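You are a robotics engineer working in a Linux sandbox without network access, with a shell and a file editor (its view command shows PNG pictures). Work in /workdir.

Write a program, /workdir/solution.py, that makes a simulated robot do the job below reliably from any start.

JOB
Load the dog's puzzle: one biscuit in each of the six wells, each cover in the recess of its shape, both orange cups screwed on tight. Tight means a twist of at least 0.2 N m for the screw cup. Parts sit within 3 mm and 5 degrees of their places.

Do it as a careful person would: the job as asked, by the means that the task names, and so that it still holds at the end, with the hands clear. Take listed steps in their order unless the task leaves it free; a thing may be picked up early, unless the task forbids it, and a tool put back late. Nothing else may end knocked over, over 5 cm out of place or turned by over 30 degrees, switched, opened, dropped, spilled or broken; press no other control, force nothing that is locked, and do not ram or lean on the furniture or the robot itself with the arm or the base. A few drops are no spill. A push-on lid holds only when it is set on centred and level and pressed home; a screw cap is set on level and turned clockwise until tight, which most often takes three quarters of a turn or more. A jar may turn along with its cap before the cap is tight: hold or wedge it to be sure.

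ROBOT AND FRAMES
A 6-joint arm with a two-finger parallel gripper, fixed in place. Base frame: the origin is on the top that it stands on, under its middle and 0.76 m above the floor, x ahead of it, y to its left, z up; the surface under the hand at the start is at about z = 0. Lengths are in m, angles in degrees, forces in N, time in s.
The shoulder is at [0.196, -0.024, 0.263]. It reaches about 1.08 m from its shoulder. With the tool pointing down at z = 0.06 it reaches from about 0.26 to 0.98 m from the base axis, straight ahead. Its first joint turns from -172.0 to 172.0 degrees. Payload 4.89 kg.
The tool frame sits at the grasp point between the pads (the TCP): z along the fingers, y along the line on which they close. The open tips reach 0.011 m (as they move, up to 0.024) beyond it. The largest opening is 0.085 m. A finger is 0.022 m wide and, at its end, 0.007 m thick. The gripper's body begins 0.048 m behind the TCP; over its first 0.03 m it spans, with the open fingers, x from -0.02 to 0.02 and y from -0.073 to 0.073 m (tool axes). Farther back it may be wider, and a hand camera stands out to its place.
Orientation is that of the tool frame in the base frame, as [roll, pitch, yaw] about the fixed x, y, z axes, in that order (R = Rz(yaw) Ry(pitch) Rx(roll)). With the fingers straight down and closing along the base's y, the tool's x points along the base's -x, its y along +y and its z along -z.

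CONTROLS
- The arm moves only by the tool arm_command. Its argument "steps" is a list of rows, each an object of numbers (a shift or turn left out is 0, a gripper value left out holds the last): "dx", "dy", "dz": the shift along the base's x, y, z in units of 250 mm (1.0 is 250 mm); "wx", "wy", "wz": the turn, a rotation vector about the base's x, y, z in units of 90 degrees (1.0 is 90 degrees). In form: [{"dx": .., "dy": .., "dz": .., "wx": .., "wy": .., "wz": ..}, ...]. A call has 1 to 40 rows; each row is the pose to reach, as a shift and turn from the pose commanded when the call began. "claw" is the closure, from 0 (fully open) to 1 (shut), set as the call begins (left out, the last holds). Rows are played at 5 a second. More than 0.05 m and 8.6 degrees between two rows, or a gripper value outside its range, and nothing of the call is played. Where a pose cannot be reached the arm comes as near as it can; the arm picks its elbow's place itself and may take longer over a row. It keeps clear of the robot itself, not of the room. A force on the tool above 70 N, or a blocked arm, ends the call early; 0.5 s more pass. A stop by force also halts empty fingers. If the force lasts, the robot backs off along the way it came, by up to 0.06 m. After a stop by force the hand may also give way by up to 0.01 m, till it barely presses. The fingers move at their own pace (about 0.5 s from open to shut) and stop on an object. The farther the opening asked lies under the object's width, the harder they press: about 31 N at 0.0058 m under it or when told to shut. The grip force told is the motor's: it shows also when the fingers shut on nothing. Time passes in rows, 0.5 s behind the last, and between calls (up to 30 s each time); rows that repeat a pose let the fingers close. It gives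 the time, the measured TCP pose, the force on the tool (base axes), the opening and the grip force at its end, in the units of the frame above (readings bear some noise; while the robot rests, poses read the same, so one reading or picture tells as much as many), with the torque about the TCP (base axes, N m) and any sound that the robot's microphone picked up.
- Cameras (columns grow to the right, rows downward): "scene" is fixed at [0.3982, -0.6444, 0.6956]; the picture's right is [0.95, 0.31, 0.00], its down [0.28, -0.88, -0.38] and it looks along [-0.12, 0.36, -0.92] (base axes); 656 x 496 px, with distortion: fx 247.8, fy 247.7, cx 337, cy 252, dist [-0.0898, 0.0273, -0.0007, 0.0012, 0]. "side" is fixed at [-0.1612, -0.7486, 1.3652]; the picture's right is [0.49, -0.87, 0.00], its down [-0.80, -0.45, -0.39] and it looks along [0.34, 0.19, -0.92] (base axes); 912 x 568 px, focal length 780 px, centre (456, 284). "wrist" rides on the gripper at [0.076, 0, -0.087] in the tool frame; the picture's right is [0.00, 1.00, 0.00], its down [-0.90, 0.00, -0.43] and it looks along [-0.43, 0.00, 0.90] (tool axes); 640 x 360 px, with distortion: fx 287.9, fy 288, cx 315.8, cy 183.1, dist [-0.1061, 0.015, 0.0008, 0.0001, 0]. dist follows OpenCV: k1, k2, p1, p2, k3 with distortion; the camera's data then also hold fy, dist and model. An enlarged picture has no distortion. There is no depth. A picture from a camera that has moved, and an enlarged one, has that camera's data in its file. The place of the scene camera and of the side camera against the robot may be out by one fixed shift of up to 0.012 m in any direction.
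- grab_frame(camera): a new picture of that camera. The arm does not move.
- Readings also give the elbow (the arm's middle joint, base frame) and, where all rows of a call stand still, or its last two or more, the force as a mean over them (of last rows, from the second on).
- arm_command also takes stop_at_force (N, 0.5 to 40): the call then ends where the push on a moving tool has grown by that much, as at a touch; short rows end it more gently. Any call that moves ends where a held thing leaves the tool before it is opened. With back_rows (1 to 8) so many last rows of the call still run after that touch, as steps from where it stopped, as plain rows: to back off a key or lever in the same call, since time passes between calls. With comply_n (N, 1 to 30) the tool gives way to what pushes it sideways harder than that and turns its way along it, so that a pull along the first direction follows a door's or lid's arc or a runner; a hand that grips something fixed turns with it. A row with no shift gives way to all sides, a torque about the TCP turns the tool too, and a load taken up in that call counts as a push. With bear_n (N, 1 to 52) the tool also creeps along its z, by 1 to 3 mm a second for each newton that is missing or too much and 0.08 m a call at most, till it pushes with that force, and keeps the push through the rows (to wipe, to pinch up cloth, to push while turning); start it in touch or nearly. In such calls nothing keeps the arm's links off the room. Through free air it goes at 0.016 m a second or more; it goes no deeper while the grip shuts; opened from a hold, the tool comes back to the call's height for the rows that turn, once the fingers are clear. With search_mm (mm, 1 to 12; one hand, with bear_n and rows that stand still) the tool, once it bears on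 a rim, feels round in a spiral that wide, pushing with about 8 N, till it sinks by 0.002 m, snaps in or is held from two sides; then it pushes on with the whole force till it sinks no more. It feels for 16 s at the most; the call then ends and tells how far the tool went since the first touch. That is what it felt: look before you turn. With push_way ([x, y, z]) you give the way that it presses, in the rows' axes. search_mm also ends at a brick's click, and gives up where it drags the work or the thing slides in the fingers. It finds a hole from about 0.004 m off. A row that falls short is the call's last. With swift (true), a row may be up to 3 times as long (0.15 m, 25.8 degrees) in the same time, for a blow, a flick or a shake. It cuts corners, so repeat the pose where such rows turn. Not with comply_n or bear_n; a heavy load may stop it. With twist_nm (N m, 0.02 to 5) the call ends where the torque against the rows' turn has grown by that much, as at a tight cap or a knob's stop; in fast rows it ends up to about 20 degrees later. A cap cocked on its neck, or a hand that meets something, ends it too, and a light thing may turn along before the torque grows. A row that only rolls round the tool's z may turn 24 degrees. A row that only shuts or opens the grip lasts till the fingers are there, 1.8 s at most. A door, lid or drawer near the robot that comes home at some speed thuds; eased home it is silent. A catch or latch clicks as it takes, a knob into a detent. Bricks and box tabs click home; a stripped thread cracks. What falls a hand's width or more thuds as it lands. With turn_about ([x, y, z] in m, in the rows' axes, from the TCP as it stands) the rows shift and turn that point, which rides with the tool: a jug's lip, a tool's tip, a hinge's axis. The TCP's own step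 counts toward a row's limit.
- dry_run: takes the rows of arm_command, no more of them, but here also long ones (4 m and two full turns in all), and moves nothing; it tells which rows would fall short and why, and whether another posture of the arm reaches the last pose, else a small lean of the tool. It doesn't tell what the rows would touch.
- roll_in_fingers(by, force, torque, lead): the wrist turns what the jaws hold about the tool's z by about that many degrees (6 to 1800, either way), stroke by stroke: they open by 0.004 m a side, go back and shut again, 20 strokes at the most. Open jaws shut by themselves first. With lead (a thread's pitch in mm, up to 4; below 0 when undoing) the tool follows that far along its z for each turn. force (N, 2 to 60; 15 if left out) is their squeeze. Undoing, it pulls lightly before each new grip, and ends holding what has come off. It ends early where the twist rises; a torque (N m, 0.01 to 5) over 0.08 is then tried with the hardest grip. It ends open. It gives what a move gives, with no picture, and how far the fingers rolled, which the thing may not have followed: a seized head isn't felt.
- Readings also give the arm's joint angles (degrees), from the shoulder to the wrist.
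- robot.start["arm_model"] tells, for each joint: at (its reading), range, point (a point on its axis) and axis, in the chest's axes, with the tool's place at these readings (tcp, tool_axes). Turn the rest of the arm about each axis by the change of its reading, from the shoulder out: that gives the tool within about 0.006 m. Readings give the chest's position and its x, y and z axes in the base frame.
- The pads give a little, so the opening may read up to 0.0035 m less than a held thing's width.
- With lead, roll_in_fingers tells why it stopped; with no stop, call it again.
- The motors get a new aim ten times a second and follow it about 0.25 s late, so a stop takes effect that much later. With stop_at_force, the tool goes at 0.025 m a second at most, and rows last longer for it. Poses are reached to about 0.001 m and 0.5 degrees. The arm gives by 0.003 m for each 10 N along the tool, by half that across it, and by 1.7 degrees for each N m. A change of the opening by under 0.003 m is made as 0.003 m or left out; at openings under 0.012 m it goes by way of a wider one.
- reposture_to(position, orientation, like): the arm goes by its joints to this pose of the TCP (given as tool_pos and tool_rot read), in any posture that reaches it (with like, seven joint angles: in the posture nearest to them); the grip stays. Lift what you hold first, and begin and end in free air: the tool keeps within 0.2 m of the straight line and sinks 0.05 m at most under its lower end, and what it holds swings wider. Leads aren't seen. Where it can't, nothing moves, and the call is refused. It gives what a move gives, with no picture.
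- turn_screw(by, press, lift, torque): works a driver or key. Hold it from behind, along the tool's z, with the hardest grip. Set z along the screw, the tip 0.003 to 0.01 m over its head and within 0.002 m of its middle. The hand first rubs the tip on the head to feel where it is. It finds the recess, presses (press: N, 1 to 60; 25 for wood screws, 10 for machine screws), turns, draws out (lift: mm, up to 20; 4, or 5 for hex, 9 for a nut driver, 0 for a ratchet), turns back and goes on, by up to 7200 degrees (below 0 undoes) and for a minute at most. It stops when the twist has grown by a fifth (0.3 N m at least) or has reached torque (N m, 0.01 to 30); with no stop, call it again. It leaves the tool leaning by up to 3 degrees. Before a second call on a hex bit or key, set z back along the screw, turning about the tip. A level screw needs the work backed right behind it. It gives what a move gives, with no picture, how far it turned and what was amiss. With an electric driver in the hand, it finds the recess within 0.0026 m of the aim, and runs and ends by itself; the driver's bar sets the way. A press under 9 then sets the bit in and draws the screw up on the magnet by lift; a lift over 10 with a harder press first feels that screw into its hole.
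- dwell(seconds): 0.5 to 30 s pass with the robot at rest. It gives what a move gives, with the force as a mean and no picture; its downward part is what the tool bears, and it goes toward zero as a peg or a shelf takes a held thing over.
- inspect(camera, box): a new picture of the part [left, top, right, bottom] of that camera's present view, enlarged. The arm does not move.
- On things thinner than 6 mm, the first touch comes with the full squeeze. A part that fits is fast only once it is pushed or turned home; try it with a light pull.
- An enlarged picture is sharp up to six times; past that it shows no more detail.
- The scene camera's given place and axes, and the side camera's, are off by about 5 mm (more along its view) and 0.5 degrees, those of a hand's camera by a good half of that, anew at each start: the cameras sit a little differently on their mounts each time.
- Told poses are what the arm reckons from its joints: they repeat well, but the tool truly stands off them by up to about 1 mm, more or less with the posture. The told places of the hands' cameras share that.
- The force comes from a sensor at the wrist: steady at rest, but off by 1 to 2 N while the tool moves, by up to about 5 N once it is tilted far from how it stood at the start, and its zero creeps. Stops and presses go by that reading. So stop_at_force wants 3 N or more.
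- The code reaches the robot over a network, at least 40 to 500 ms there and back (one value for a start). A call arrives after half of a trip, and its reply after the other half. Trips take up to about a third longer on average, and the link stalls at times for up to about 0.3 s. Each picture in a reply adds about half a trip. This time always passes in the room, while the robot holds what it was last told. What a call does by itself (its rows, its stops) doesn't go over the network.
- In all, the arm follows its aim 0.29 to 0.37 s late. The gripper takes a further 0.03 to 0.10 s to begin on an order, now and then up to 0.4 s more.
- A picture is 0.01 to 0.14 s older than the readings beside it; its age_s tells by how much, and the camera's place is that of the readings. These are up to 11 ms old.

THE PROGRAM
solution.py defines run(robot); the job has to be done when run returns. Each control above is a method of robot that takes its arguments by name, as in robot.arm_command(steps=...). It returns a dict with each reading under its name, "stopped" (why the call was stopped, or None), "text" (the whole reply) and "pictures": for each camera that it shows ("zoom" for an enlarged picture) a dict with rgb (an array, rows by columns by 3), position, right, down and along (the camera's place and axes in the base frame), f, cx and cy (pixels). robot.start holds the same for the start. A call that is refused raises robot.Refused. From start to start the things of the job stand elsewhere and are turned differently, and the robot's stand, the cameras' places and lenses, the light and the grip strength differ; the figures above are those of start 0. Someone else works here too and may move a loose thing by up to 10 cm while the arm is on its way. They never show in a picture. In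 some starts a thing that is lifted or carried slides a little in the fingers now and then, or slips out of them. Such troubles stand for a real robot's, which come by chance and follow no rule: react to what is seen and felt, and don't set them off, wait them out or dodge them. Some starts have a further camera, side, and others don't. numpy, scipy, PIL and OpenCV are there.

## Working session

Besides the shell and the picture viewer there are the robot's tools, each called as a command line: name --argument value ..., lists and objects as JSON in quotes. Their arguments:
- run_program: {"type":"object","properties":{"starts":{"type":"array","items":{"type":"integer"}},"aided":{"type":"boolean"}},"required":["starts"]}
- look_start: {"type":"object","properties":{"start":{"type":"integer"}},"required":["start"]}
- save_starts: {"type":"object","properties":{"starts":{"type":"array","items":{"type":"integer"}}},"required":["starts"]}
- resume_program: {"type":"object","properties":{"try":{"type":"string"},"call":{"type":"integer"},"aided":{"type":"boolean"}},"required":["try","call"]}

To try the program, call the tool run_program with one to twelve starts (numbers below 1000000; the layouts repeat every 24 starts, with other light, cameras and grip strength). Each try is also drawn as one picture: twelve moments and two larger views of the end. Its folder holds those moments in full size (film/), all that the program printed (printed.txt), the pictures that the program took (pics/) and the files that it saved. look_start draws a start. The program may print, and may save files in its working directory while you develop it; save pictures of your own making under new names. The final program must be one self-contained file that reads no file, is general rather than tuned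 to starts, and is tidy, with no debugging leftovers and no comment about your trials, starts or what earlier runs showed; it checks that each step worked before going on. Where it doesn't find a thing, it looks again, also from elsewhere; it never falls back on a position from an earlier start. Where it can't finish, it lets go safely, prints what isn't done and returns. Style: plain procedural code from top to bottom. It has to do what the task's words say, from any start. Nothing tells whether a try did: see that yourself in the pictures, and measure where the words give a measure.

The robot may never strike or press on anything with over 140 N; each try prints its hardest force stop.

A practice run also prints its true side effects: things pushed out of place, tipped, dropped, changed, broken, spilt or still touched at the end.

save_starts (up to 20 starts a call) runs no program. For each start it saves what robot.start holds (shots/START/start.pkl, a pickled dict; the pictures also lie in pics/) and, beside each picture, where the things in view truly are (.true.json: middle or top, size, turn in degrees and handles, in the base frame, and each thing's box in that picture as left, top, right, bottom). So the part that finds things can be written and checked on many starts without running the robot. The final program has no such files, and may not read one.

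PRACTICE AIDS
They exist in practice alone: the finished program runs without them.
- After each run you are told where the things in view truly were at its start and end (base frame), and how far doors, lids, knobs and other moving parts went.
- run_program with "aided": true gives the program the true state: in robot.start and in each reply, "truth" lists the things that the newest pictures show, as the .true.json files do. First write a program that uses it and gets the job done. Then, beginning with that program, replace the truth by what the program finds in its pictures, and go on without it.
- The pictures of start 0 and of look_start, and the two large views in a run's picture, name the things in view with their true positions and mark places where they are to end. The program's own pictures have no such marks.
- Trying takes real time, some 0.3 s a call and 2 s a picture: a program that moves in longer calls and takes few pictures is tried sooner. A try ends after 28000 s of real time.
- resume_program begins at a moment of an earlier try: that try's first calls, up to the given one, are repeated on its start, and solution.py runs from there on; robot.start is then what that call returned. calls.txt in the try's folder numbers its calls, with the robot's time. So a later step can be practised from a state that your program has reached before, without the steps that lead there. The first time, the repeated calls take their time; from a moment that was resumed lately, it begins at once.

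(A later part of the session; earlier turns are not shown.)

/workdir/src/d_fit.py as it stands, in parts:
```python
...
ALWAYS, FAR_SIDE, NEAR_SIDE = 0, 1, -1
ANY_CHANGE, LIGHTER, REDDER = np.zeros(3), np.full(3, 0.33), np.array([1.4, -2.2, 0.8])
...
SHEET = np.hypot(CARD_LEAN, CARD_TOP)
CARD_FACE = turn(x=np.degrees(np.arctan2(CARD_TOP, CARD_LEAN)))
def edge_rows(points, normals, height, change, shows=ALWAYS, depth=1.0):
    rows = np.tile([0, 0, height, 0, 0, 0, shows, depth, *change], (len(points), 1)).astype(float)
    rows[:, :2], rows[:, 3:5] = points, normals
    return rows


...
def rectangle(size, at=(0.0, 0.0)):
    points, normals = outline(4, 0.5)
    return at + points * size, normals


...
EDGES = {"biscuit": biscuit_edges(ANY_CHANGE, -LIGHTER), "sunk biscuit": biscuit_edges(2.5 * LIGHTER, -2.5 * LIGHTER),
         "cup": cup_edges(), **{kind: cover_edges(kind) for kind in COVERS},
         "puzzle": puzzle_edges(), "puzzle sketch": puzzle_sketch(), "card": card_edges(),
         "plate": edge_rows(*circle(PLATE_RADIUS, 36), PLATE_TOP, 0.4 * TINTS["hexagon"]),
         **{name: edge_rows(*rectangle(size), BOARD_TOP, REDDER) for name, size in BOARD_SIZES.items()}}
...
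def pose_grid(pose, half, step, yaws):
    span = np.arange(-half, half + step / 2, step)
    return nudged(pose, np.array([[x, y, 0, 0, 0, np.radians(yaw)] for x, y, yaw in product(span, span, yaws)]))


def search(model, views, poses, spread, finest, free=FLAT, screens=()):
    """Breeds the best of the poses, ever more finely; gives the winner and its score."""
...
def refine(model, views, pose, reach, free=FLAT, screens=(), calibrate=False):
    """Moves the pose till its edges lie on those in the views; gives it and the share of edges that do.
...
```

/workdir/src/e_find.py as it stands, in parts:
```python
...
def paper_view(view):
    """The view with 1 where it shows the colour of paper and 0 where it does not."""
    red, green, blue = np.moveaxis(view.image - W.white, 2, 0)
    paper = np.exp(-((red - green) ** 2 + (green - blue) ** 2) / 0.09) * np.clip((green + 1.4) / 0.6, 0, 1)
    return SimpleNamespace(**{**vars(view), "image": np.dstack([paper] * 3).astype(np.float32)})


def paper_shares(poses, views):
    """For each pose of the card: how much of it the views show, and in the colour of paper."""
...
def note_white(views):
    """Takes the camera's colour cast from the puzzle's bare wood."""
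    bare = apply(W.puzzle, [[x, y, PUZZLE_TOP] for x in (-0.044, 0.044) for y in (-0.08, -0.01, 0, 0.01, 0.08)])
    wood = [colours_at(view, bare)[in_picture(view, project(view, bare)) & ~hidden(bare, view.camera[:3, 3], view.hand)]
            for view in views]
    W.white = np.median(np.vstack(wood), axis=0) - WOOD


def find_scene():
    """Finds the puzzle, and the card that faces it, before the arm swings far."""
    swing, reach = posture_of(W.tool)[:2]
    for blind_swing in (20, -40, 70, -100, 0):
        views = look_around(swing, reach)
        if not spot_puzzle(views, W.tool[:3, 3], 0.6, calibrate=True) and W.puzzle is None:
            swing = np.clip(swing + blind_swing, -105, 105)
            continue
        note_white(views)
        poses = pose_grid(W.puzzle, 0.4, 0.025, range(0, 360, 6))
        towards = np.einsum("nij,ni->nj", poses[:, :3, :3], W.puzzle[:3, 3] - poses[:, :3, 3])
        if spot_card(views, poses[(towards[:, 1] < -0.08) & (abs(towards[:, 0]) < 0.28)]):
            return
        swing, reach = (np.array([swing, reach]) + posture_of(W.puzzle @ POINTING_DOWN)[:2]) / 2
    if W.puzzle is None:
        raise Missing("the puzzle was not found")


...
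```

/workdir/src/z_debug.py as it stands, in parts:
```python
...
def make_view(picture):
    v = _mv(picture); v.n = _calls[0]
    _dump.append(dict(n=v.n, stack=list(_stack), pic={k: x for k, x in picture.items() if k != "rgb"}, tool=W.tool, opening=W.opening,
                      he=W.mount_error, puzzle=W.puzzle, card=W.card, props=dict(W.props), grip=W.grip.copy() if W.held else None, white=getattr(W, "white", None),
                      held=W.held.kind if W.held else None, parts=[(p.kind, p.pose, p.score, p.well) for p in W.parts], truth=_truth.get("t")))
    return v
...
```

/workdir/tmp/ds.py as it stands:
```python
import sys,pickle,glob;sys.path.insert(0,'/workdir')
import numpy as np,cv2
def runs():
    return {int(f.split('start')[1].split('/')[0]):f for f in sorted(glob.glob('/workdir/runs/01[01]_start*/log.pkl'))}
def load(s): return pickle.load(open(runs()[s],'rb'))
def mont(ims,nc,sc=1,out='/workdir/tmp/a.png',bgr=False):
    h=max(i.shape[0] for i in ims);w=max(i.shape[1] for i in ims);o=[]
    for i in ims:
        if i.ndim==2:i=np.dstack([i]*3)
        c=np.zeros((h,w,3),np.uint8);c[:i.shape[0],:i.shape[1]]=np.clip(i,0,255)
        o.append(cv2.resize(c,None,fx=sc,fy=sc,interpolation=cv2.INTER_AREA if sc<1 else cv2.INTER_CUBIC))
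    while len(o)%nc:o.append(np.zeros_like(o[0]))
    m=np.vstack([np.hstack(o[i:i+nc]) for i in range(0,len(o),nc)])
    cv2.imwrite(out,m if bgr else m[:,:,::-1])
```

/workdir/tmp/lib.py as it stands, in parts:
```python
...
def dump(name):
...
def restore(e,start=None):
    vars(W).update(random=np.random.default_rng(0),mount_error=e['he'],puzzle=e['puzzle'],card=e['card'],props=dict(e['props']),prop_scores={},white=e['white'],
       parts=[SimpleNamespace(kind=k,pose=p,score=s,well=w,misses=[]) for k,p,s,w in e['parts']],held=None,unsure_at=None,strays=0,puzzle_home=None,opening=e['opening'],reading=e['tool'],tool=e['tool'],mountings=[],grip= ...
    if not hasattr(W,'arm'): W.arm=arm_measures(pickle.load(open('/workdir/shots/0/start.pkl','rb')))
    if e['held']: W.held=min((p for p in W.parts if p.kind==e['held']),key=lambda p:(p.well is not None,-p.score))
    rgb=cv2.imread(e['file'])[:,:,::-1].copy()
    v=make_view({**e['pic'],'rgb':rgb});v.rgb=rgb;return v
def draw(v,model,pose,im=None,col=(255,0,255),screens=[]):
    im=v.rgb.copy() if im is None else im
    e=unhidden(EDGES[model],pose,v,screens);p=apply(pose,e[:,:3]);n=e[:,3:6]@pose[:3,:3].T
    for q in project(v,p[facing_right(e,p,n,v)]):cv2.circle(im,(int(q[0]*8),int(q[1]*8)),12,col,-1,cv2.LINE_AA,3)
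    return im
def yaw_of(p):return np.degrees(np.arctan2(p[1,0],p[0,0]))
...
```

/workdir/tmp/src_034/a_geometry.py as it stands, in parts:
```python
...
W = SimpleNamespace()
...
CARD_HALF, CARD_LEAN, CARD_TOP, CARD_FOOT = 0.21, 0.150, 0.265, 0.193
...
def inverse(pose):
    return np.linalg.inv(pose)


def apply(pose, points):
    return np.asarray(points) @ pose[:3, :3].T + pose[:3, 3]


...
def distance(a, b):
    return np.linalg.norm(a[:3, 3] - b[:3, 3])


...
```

View /workdir/tmp/a.png

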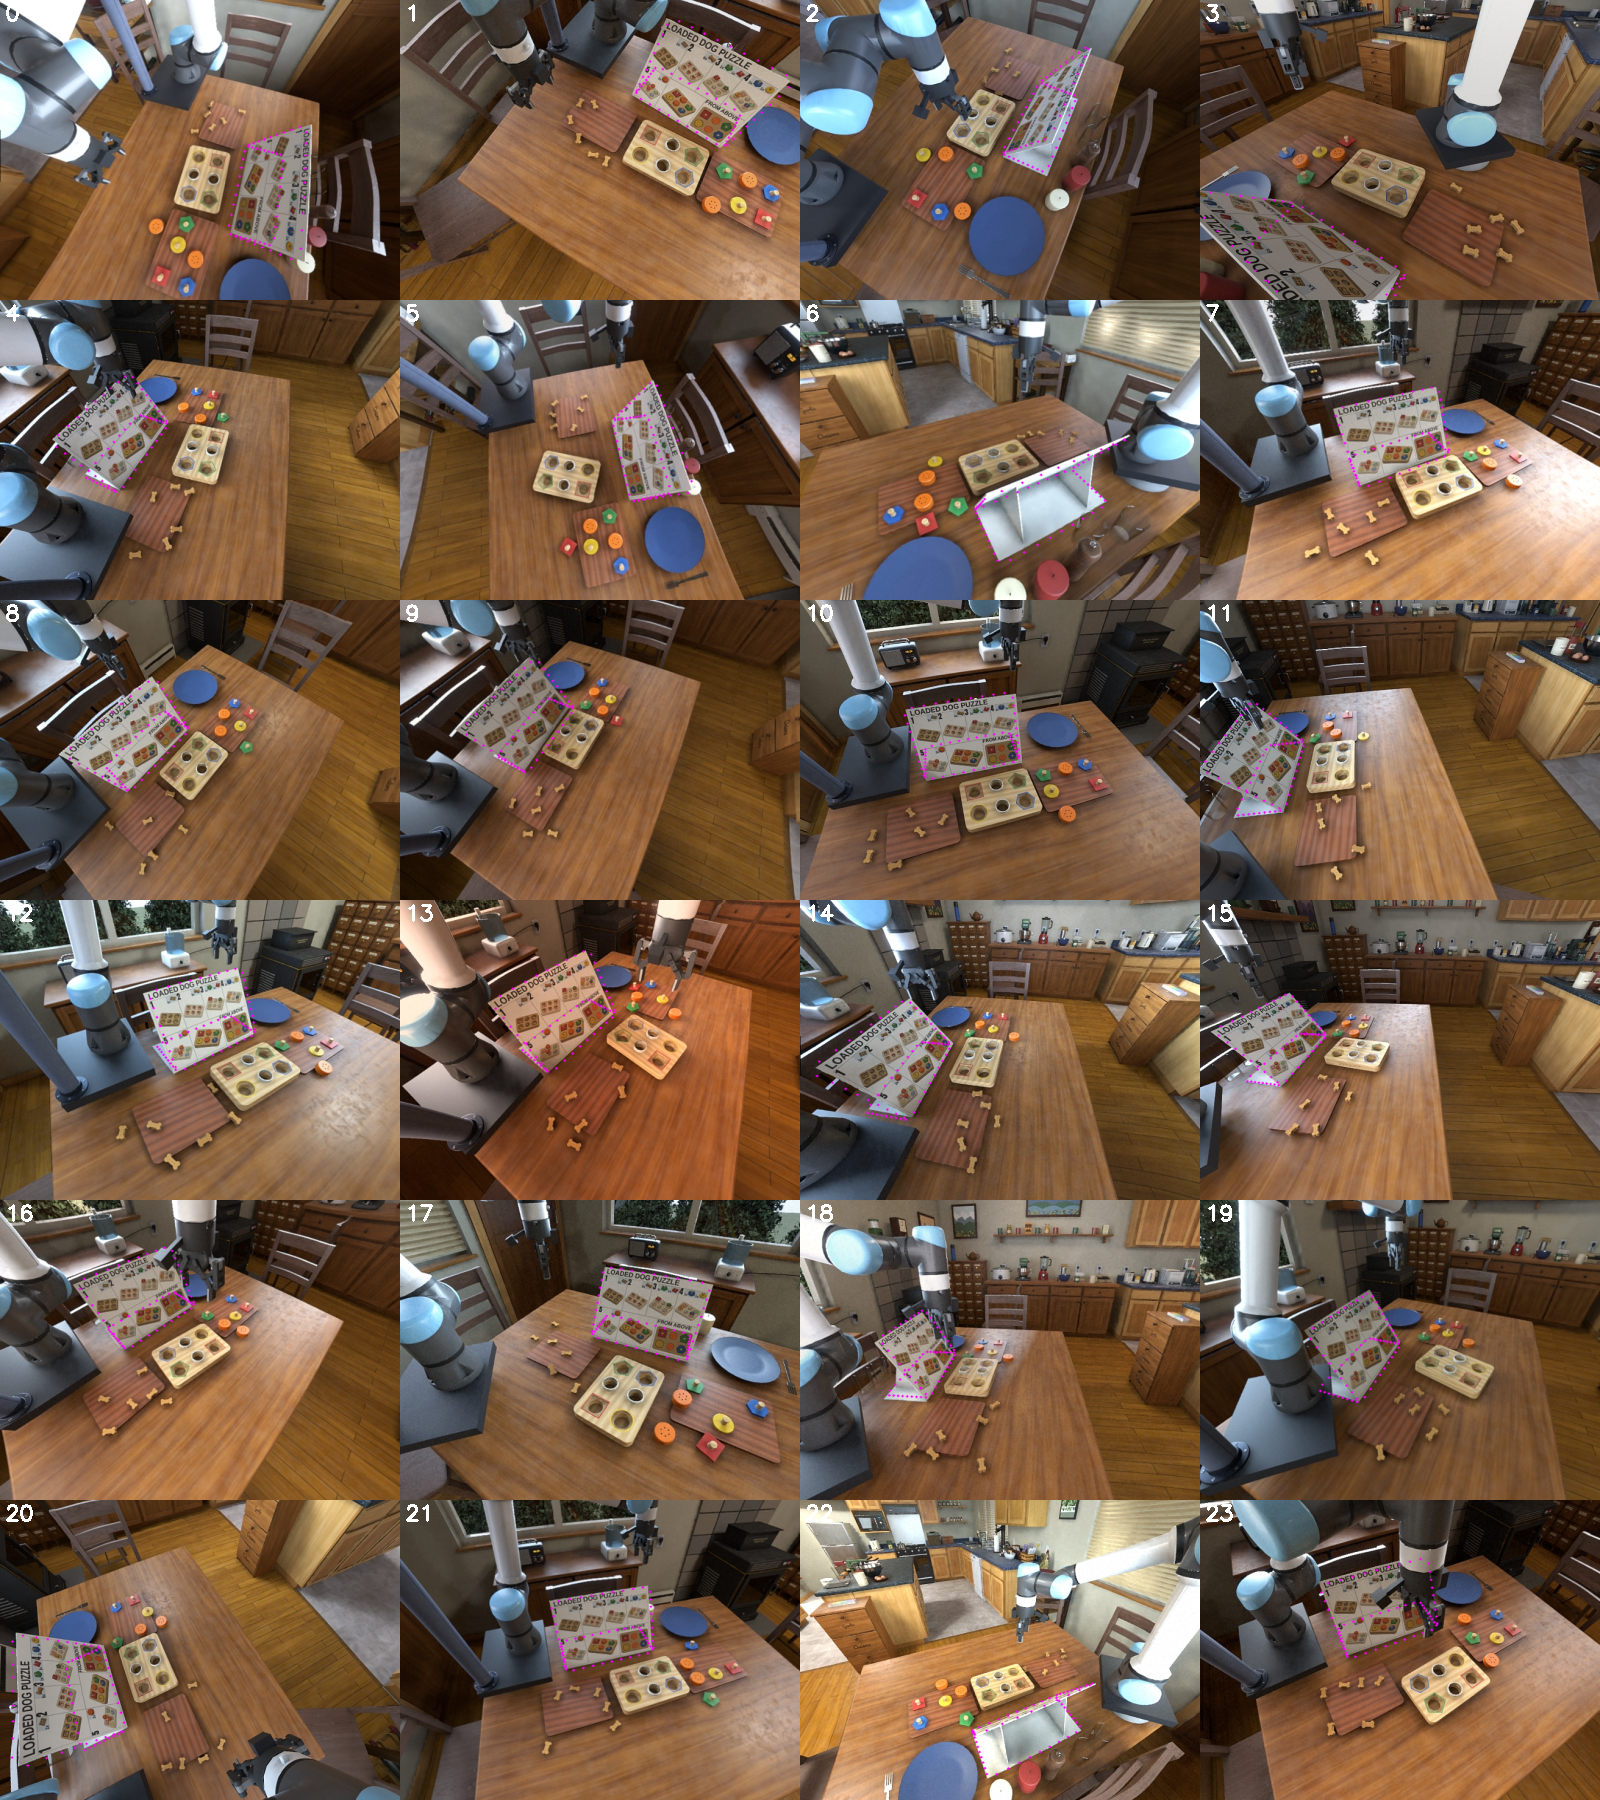

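```bash
cd /workdir/tmp; ls ../runs/036_start173/pics | head -8; cat ../runs/036_start173/pics/000_scene.json; grep -h -A6 'slide_card' ../runs/0{29,34,36}*/log.txt | grep 'search card' | sed 's/.*,\([0-9.]*\))/\1/' | tr '\n' ' '
```

```text
000_scene.json
000_scene.png
000_side.json
000_side.png
000_wrist.json
000_wrist.png
003_wrist.json
003_wrist.png
{"position": [0.3916, -0.4987, 0.5373], "right": [0.1449, 0.9894, 0.0], "down": [0.828, -0.1213, -0.5475], "along": [-0.5417, 0.0794, -0.8368], "f": 243.2, "cx": 337.0, "cy": 252.0, "fy": 243.1, "dist": [-0.0898, 0.0273, -0.0007, 0.0012, 0], "model": "radial", "age_s": 0.021}0.415 0.3433 0.3518 0.3725 0.4162 0.3497 0.3874 0.3253 0.3278 0.3215 0.2703 0.3165 0.3765 0.3298 0.3883 0.3781 0.4446 0.3809 0.3915 0.3963 0.3384 0.3512 0.3583 0.3326 0.3728 0.3425 0.4251 0.3731 0.2918 0.323 0.4393 0.3731 0.371 0.3427 0.3958 0.3726 
```

```bash
cd /workdir/tmp; cat > kb0.py <<'E'
from lib import *
# cache first-round views of all runs
out=[]
for d in sorted(glob.glob('/workdir/runs/01[89]*')+glob.glob('/workdir/runs/02[059]*')+glob.glob('/workdir/runs/03[0-6]*')):
    if not os.path.exists(d+'/dump.pkl'): continue
    name=os.path.basename(d); st=int(name.split('start')[1])
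    if any(o['start']==st for o in out): continue
    D=dump(name); F=[e for e in D if 'find_scene' in e['stack']]
    after=next((e for e in D[1:] if 'find_scene' not in e['stack']),None)
    if not F or after is None or after['puzzle'] is None: continue
    for e in F: e['truth']=None
    out.append(dict(name=name,start=st,F=F,puzzle=after['puzzle'],he=after['he'],white=after['white'],scene=(d+'/pics/000_scene.png',json.load(open(d+'/pics/000_scene.json')))))
pickle.dump(out,open('kb.pkl','wb')); print(len(out))
E
python kb0.py
cat > kb.py <<'E'
from lib import *
import sys
CT=pickle.load(open('ct.pkl','rb')); K=pickle.load(open('kb.pkl','rb'))
def scene_of(k):
    rgb=cv2.imread(k['scene'][0])[:,:,::-1].copy(); t=W.tool
    v=make_view({**k['scene'][1],'rgb':rgb}); v.rgb=rgb; v.hand=[]; v.camera=v.told; W.tool=t; return v
def edges2():
    sheet = edge_rows(*rectangle((2 * CARD_HALF, SHEET), (0, SHEET / 2)), 0.0, 0.6 * LIGHTER, depth=0.004)
    sheet[:, :3], sheet[:, 3:6] = apply(CARD_FACE, sheet[:, :3]), apply(CARD_FACE, sheet[:, 3:6])
    foot = edge_rows(*rectangle((2 * CARD_HALF, CARD_FOOT), (0, CARD_FOOT / 2)), 0.002, 0.6 * LIGHTER, NEAR_SIDE)
    return np.vstack([sheet, foot[foot[:, 1] > 0.001]])
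if 'near' in sys.argv: EDGES['card']=edges2()
for k in K:
    L=k['start']%24
    views=[restore({**e,'he':k['he']}) for e in k['F'][:4]]
    W.puzzle=k['puzzle']; W.card=None
    sc=scene_of(k)
    note_white([sc]); ps=paper_view(sc)
    pp,sh=refine('puzzle',[sc],W.puzzle,0.015)
    note_white(views); pv=[paper_view(v) for v in views]
    poses = pose_grid(W.puzzle, 0.4, 0.025, range(0, 360, 6))
    towards = np.einsum("nij,ni->nj", poses[:, :3, :3], W.puzzle[:3, 3] - poses[:, :3, 3])
    poses=poses[(towards[:, 1] < -0.08) & (abs(towards[:, 0]) < 0.28)]
    txt=f"{L:2d} {k['name']:14s} pz {sh:.2f} {distance(pp,W.puzzle)*1e3:3.0f} "
    for vs in (pv,[ps],pv+[ps]):
        pre=paper_shares(poses,vs); c=poses[pre>min(0.45,0.7*pre.max())]
        pose,score=search('card',vs,c,0.015,0.002)
        r=inverse(CT[L])@pose; bad=np.linalg.norm(r[:2,3])>0.025 or abs(yaw_of(r))>4
        txt+=f"| {'BAD' if bad else '   '} {r[0,3]*1e3:4.0f} {r[1,3]*1e3:4.0f} {yaw_of(r):5.1f} s{score:.2f} p{paper_shares(pose[None],vs)[0]:.2f} "
    print(txt,flush=True)
E
time python kb.py near | sort -n
```

```text
70
 0 018_start96    pz 0.75   8 |       -1   -4  -0.2 s0.50 p0.54 |        5  -13  -0.5 s0.69 p0.76 |        2  -10  -1.3 s0.57 p0.71 
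 0 020_start120   pz 0.61   4 |       -2   -2   0.0 s0.59 p0.54 |        6    2   0.0 s0.52 p0.73 |        1    1  -0.2 s0.48 p0.62 
 0 030_start48    pz 0.68   8 |       -3   -0   0.1 s0.73 p0.68 |        4   13   0.3 s0.42 p0.64 |       -3   -0   0.2 s0.52 p0.66 
 0 034_start168   pz 0.46  11 |       -5   -3  -0.5 s0.46 p0.84 |       -3  -11  -0.0 s0.42 p0.84 |       -7   -6  -1.5 s0.41 p0.81 
 0 036_start192   pz 0.75  14 |       -0   -0  -0.1 s0.75 p0.72 |      -16   -6   1.1 s0.44 p0.63 |       -1   -1  -0.3 s0.60 p0.71 
 1 018_start97    pz 0.77  10 |       -5   -4  -0.5 s0.62 p0.75 |      -12  -10  -1.0 s0.55 p0.75 |       -6   -5  -0.5 s0.52 p0.74 
 1 020_start121   pz 0.47  14 |       -5   -3  -1.3 s0.61 p0.57 | BAD  -29  132 -47.7 s0.34 p0.86 |       -3   -4  -1.1 s0.37 p0.73 
 1 030_start49    pz 0.61   2 |       -3   -0  -0.4 s0.64 p0.79 |       -8   -1  -1.1 s0.42 p0.73 |       -5   -0  -0.6 s0.60 p0.77 
 1 034_start169   pz 0.75   3 |        0   -0  -0.2 s0.61 p0.79 |       -3   -0  -0.5 s0.60 p0.72 |       -2   -0  -0.5 s0.64 p0.78 
 2 020_start122   pz 0.70   6 |      -16   -4   0.2 s0.52 p0.38 |        7    5   0.7 s0.42 p0.85 |       11    2   1.2 s0.46 p0.51 
 2 025_start146   pz 0.88  11 |        2   -3   0.5 s0.73 p0.68 |       11  -12   0.7 s0.34 p0.82 |        3   -3   0.3 s0.54 p0.70 
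 2 034_start170   pz 0.71   6 |        3   -1  -0.2 s0.58 p0.61 |       -0    0   0.5 s0.27 p0.76 |        3   -0   0.4 s0.45 p0.70 
 3 020_start123   pz 0.91  14 |        1   -2   0.1 s0.77 p0.73 |        7  -12  -0.9 s0.32 p0.85 |        1   -2   0.2 s0.53 p0.76 
 3 025_start147   pz 0.62  17 |        1   -3   0.2 s0.73 p0.74 |       10   -4   0.3 s0.37 p0.83 |        2   -3   0.3 s0.56 p0.77 
 3 034_start171   pz 0.79  14 |       -3   -2  -0.5 s0.57 p0.80 |      -14    5   0.1 s0.46 p0.78 |       -3   -1  -0.8 s0.42 p0.79 
 4 020_start124   pz 0.86  10 |        2    1   0.6 s0.56 p0.79 |       -7    9   1.0 s0.51 p0.65 |        2    1   0.7 s0.49 p0.75 
 4 025_start148   pz 0.74   9 | BAD   34  -16  87.7 s0.23 p0.48 |        3    8  -1.0 s0.38 p0.77 |        3    8  -0.7 s0.31 p0.88 
 4 034_start172   pz 0.81   2 | BAD   30  -18  88.6 s0.35 p0.49 |       -2    1  -0.1 s0.52 p0.74 |        4    0   1.0 s0.39 p0.87 
 4 036_start196   pz 0.61   5 |        5    3   1.2 s0.31 p0.89 |       -6   11  -1.3 s0.44 p0.74 |        3    6   0.4 s0.31 p0.84 
 5 020_start125   pz 0.84  11 |       -0   -1  -0.2 s0.79 p0.69 |        9    8  -0.4 s0.42 p0.59 |        0   -1   0.0 s0.58 p0.68 
 5 025_start149   pz 0.77  13 | BAD -324 -382  89.9 s0.34 p0.37 |       -6  -14  -0.9 s0.48 p0.68 |       -4   -6   0.8 s0.40 p0.42 
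 5 030_start53    pz 0.82   7 |       -2   -1   0.0 s0.76 p0.77 |       -7    4  -0.3 s0.48 p0.74 |       -3   -1   0.0 s0.66 p0.76 
 5 034_start173   pz 0.54  13 | BAD -309 -611 152.4 s0.20 p0.43 | BAD -277 -600  96.3 s0.19 p0.44 | BAD  249  -96 -33.7 s0.12 p0.36 
 6 018_start102   pz 0.51   5 |       -4    2  -0.0 s0.32 p0.85 |      -12    5  -0.8 s0.49 p0.65 |       -9    3  -0.5 s0.36 p0.80 
 6 020_start126   pz 0.84  10 |        1   -3   0.8 s0.78 p0.67 | BAD  149 -602 -179.2 s0.41 p0.86 |        1   -3   0.7 s0.54 p0.67 
 6 025_start150   pz 0.81  10 |        1   -3   0.7 s0.66 p0.58 | BAD   97 -663 -178.4 s0.34 p0.92 |       -0   -2  -0.2 s0.46 p0.70 
 6 030_start54    pz 0.64  10 |        2    1   0.1 s0.33 p0.85 |        4   -2  -0.7 s0.41 p0.79 |        6    1   0.7 s0.38 p0.83 
 6 034_start174   pz 0.64  20 |       -3    1   0.4 s0.32 p0.82 |       -5  -21  -0.3 s0.61 p0.83 |       -5    1   0.3 s0.23 p0.81 
 7 018_start103   pz 0.62   4 |       -1   -1  -0.2 s0.78 p0.75 |      -12   -1  -0.5 s0.36 p0.78 |       -1   -1  -0.3 s0.60 p0.74 
 7 019_start127   pz 0.60  10 |       -3    4  -0.7 s0.31 p0.87 |      -14    7  -1.2 s0.51 p0.77 |       -5    5  -1.3 s0.30 p0.84 
 7 025_start151   pz 0.69  17 |        3    2   0.2 s0.51 p0.87 |       -2  -14  -1.8 s0.48 p0.80 |        3    2   0.0 s0.38 p0.86 
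 7 034_start175   pz 0.66  12 |       -1   -0   0.0 s0.75 p0.70 |       -6   16  -1.4 s0.55 p0.72 |       -2   -0   0.0 s0.55 p0.69 
 8 018_start104   pz 0.72   8 |        8    5  -0.7 s0.27 p0.83 |       14   10  -0.5 s0.42 p0.72 |        8    5  -0.6 s0.32 p0.81 
 8 019_start128   pz 0.65   8 |        0    0  -0.3 s0.68 p0.77 |       -1    9  -1.5 s0.51 p0.72 |       -0    1  -0.3 s0.63 p0.75 
 8 034_start176   pz 0.70   6 |        1   -3   0.0 s0.71 p0.74 |       -4  -10  -0.5 s0.54 p0.74 |        1   -3  -0.1 s0.65 p0.73 
 9 018_start105   pz 0.62  10 |        2    5  -0.2 s0.42 p0.86 |      -17    6  -1.9 s0.48 p0.80 |       -2    6   0.6 s0.38 p0.84 
 9 025_start153   pz 0.72  18 |        1    1   0.6 s0.66 p0.76 |       17   10   0.3 s0.54 p0.75 |        1    1   0.6 s0.52 p0.76 
 9 034_start177   pz 0.72  16 |       -4    4   0.9 s0.35 p0.85 |       -1  -17   0.3 s0.62 p0.80 |       -2    4   0.8 s0.28 p0.85 
10 029_start154   pz 0.70  10 |       -0   -0   0.3 s0.75 p0.72 |       -7   -3  -0.8 s0.46 p0.68 |       -2   -1   0.2 s0.68 p0.72 
10 036_start178   pz 0.60  10 |        2    3  -1.6 s0.20 p0.85 |      -10   -8  -0.8 s0.50 p0.75 |       -7    0  -1.1 s0.23 p0.84 
11 018_start107   pz 0.69   8 |        1   -1   0.5 s0.72 p0.71 |       -2    7   0.5 s0.35 p0.89 |       -0   -0  -0.6 s0.45 p0.73 
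11 019_start131   pz 0.89   8 |       -7   -2   0.5 s0.66 p0.67 | BAD  -39 -673 179.9 s0.41 p0.95 |       -8   -2   0.5 s0.45 p0.72 
11 029_start155   pz 0.75   8 |       -0   -3   0.1 s0.66 p0.68 |       -7    2  -0.1 s0.47 p0.76 |        0   -2   0.2 s0.49 p0.69 
11 030_start59    pz 0.73   9 |       -5   -6   0.2 s0.55 p0.64 | BAD   47 -702 -177.9 s0.33 p0.94 |        3   -3   0.4 s0.42 p0.70 
12 019_start108   pz 0.66  15 |       -0   -1   0.6 s0.77 p0.77 |        3   11  -0.4 s0.41 p0.74 |        0   -1   0.7 s0.59 p0.74 
12 029_start156   pz 0.54   1 |       -1   -2   0.4 s0.75 p0.73 |       -9    1  -3.2 s0.38 p0.75 |       -2   -1   0.2 s0.57 p0.74 
13 029_start157   pz 0.64   7 |       -2    1  -0.4 s0.43 p0.84 |       -9    0  -0.4 s0.59 p0.72 |       -4    0  -0.5 s0.46 p0.81 
14 029_start158   pz 0.64  12 |        6    2   1.0 s0.35 p0.90 |        9   15  -0.8 s0.55 p0.76 |        7    2   0.9 s0.33 p0.86 
15 019_start111   pz 0.66   8 |        1   -3  -0.1 s0.71 p0.71 |      -10   -1   0.1 s0.43 p0.88 |       -9   -2   0.1 s0.51 p0.77 
15 029_start159   pz 0.30  10 |        1    2   0.3 s0.36 p0.83 | BAD  -34    3   0.2 s0.52 p0.66 |        1    2   0.3 s0.34 p0.77 
16 029_start160   pz 0.75  15 |        1   -1   0.1 s0.39 p0.81 |      -13   16  -1.5 s0.38 p0.75 |       -0   -1   0.0 s0.29 p0.78 
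17 019_start113   pz 0.72   6 |        0   -1   0.8 s0.51 p0.29 |       -4  -11  -1.0 s0.49 p0.57 |       -0   -4   0.2 s0.56 p0.45 
17 029_start161   pz 0.64  16 |        1   -0   0.6 s0.76 p0.79 |       13    9   0.0 s0.50 p0.64 |        2   -0   0.6 s0.65 p0.75 
17 030_start65    pz 0.77  14 |       -2   -4   0.0 s0.71 p0.79 |      -18   -4   1.0 s0.47 p0.66 |       -2   -4   0.0 s0.58 p0.75 
18 029_start162   pz 0.82   6 |       -8   -5   1.0 s0.49 p0.53 | BAD  -30 -683 175.5 s0.28 p0.90 |       -7   -7   0.6 s0.37 p0.64 
19 019_start115   pz 0.56  11 |        5   -3   0.1 s0.55 p0.75 |      -15    5  -0.7 s0.47 p0.69 |        4   -3   0.0 s0.41 p0.72 
19 020_start139   pz 0.59   8 |        6    1   0.0 s0.50 p0.66 |        2   16  -1.7 s0.52 p0.66 |        5    1   0.0 s0.41 p0.64 
19 029_start163   pz 0.63  18 |        3   -4   0.8 s0.50 p0.69 |        3   17  -1.8 s0.40 p0.91 |        4   -3   0.9 s0.37 p0.73 
20 019_start116   pz 0.69  12 | BAD -120   -3   1.0 s0.45 p0.46 |        7   -7  -0.5 s0.55 p0.72 |        8   -5  -0.1 s0.47 p0.49 
20 029_start164   pz 0.74  10 |        1   -2   0.4 s0.74 p0.76 |      -11  -11   1.3 s0.44 p0.78 |        1   -2   0.3 s0.57 p0.75 
20 036_start188   pz 0.44  22 |        0   -2   0.4 s0.74 p0.79 | BAD  -26   -1   1.5 s0.48 p0.64 |       -0   -2   0.4 s0.59 p0.75 
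21 019_start117   pz 0.71   6 |        1   -3  -0.4 s0.75 p0.71 |        1   -7  -1.2 s0.49 p0.73 |        1   -3  -0.3 s0.67 p0.71 
21 029_start165   pz 0.76   9 |       -1   -2  -0.5 s0.41 p0.83 |       -9    4  -0.7 s0.59 p0.67 |       -7   -1  -1.1 s0.43 p0.80 
21 036_start189   pz 0.61   7 |        2    3  -0.5 s0.43 p0.90 |        7   -3  -0.2 s0.62 p0.77 |        3    2  -0.4 s0.42 p0.87 
22 019_start118   pz 0.67   7 |       -5   -5  -0.6 s0.52 p0.47 | BAD   78 -643 -175.9 s0.31 p0.92 |        7   -4   1.1 s0.32 p0.59 
22 034_start166   pz 0.74  13 | BAD -207   -6   1.2 s0.38 p0.57 | BAD   70 -682 -179.3 s0.43 p0.94 |       -1   -7   0.1 s0.31 p0.51 
23 018_start119   pz 0.66  11 |       11    1   0.2 s0.31 p0.88 |       14    5   0.3 s0.62 p0.75 |       11    2  -0.0 s0.41 p0.85 
23 034_start167   pz 0.77   9 |        1    1   0.7 s0.39 p0.93 |        7    5   0.6 s0.63 p0.75 |        5    3   1.3 s0.43 p0.88 
23 035_start95    pz 0.58  23 |        1   -0   0.6 s0.34 p0.84 |      -23    6   0.4 s0.58 p0.77 | BAD  -25    4   0.6 s0.34 p0.83 
23 036_start191   pz 0.87   9 |        1   -0   0.4 s0.75 p0.70 |        5   12  -1.1 s0.41 p0.67 |        3   -0   0.5 s0.57 p0.67 
real	1m46.985s
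user	1m46.108s
sys	0m5.996s
```

```bash
cd /workdir/tmp; cat > q13.py <<'E'
from lib import *
CT=pickle.load(open('ct.pkl','rb')); K=pickle.load(open('kb.pkl','rb'))
ims=[]
for st in (173,121,126):
    k=next(k for k in K if k['start']==st)
    restore(k['F'][0]); W.puzzle=k['puzzle']
    rgb=cv2.imread(k['scene'][0])[:,:,::-1].copy()
    v=make_view({**k['scene'][1],'rgb':rgb}); v.rgb=rgb; v.hand=[]; v.camera=v.told
    note_white([v]); p=paper_view(v)
    ims+=[draw(v,'card',CT[st%24]),(p.image*255).astype(np.uint8)]
mont(ims,2,0.9)
E
python q13.py
```

```text
(no output)
```

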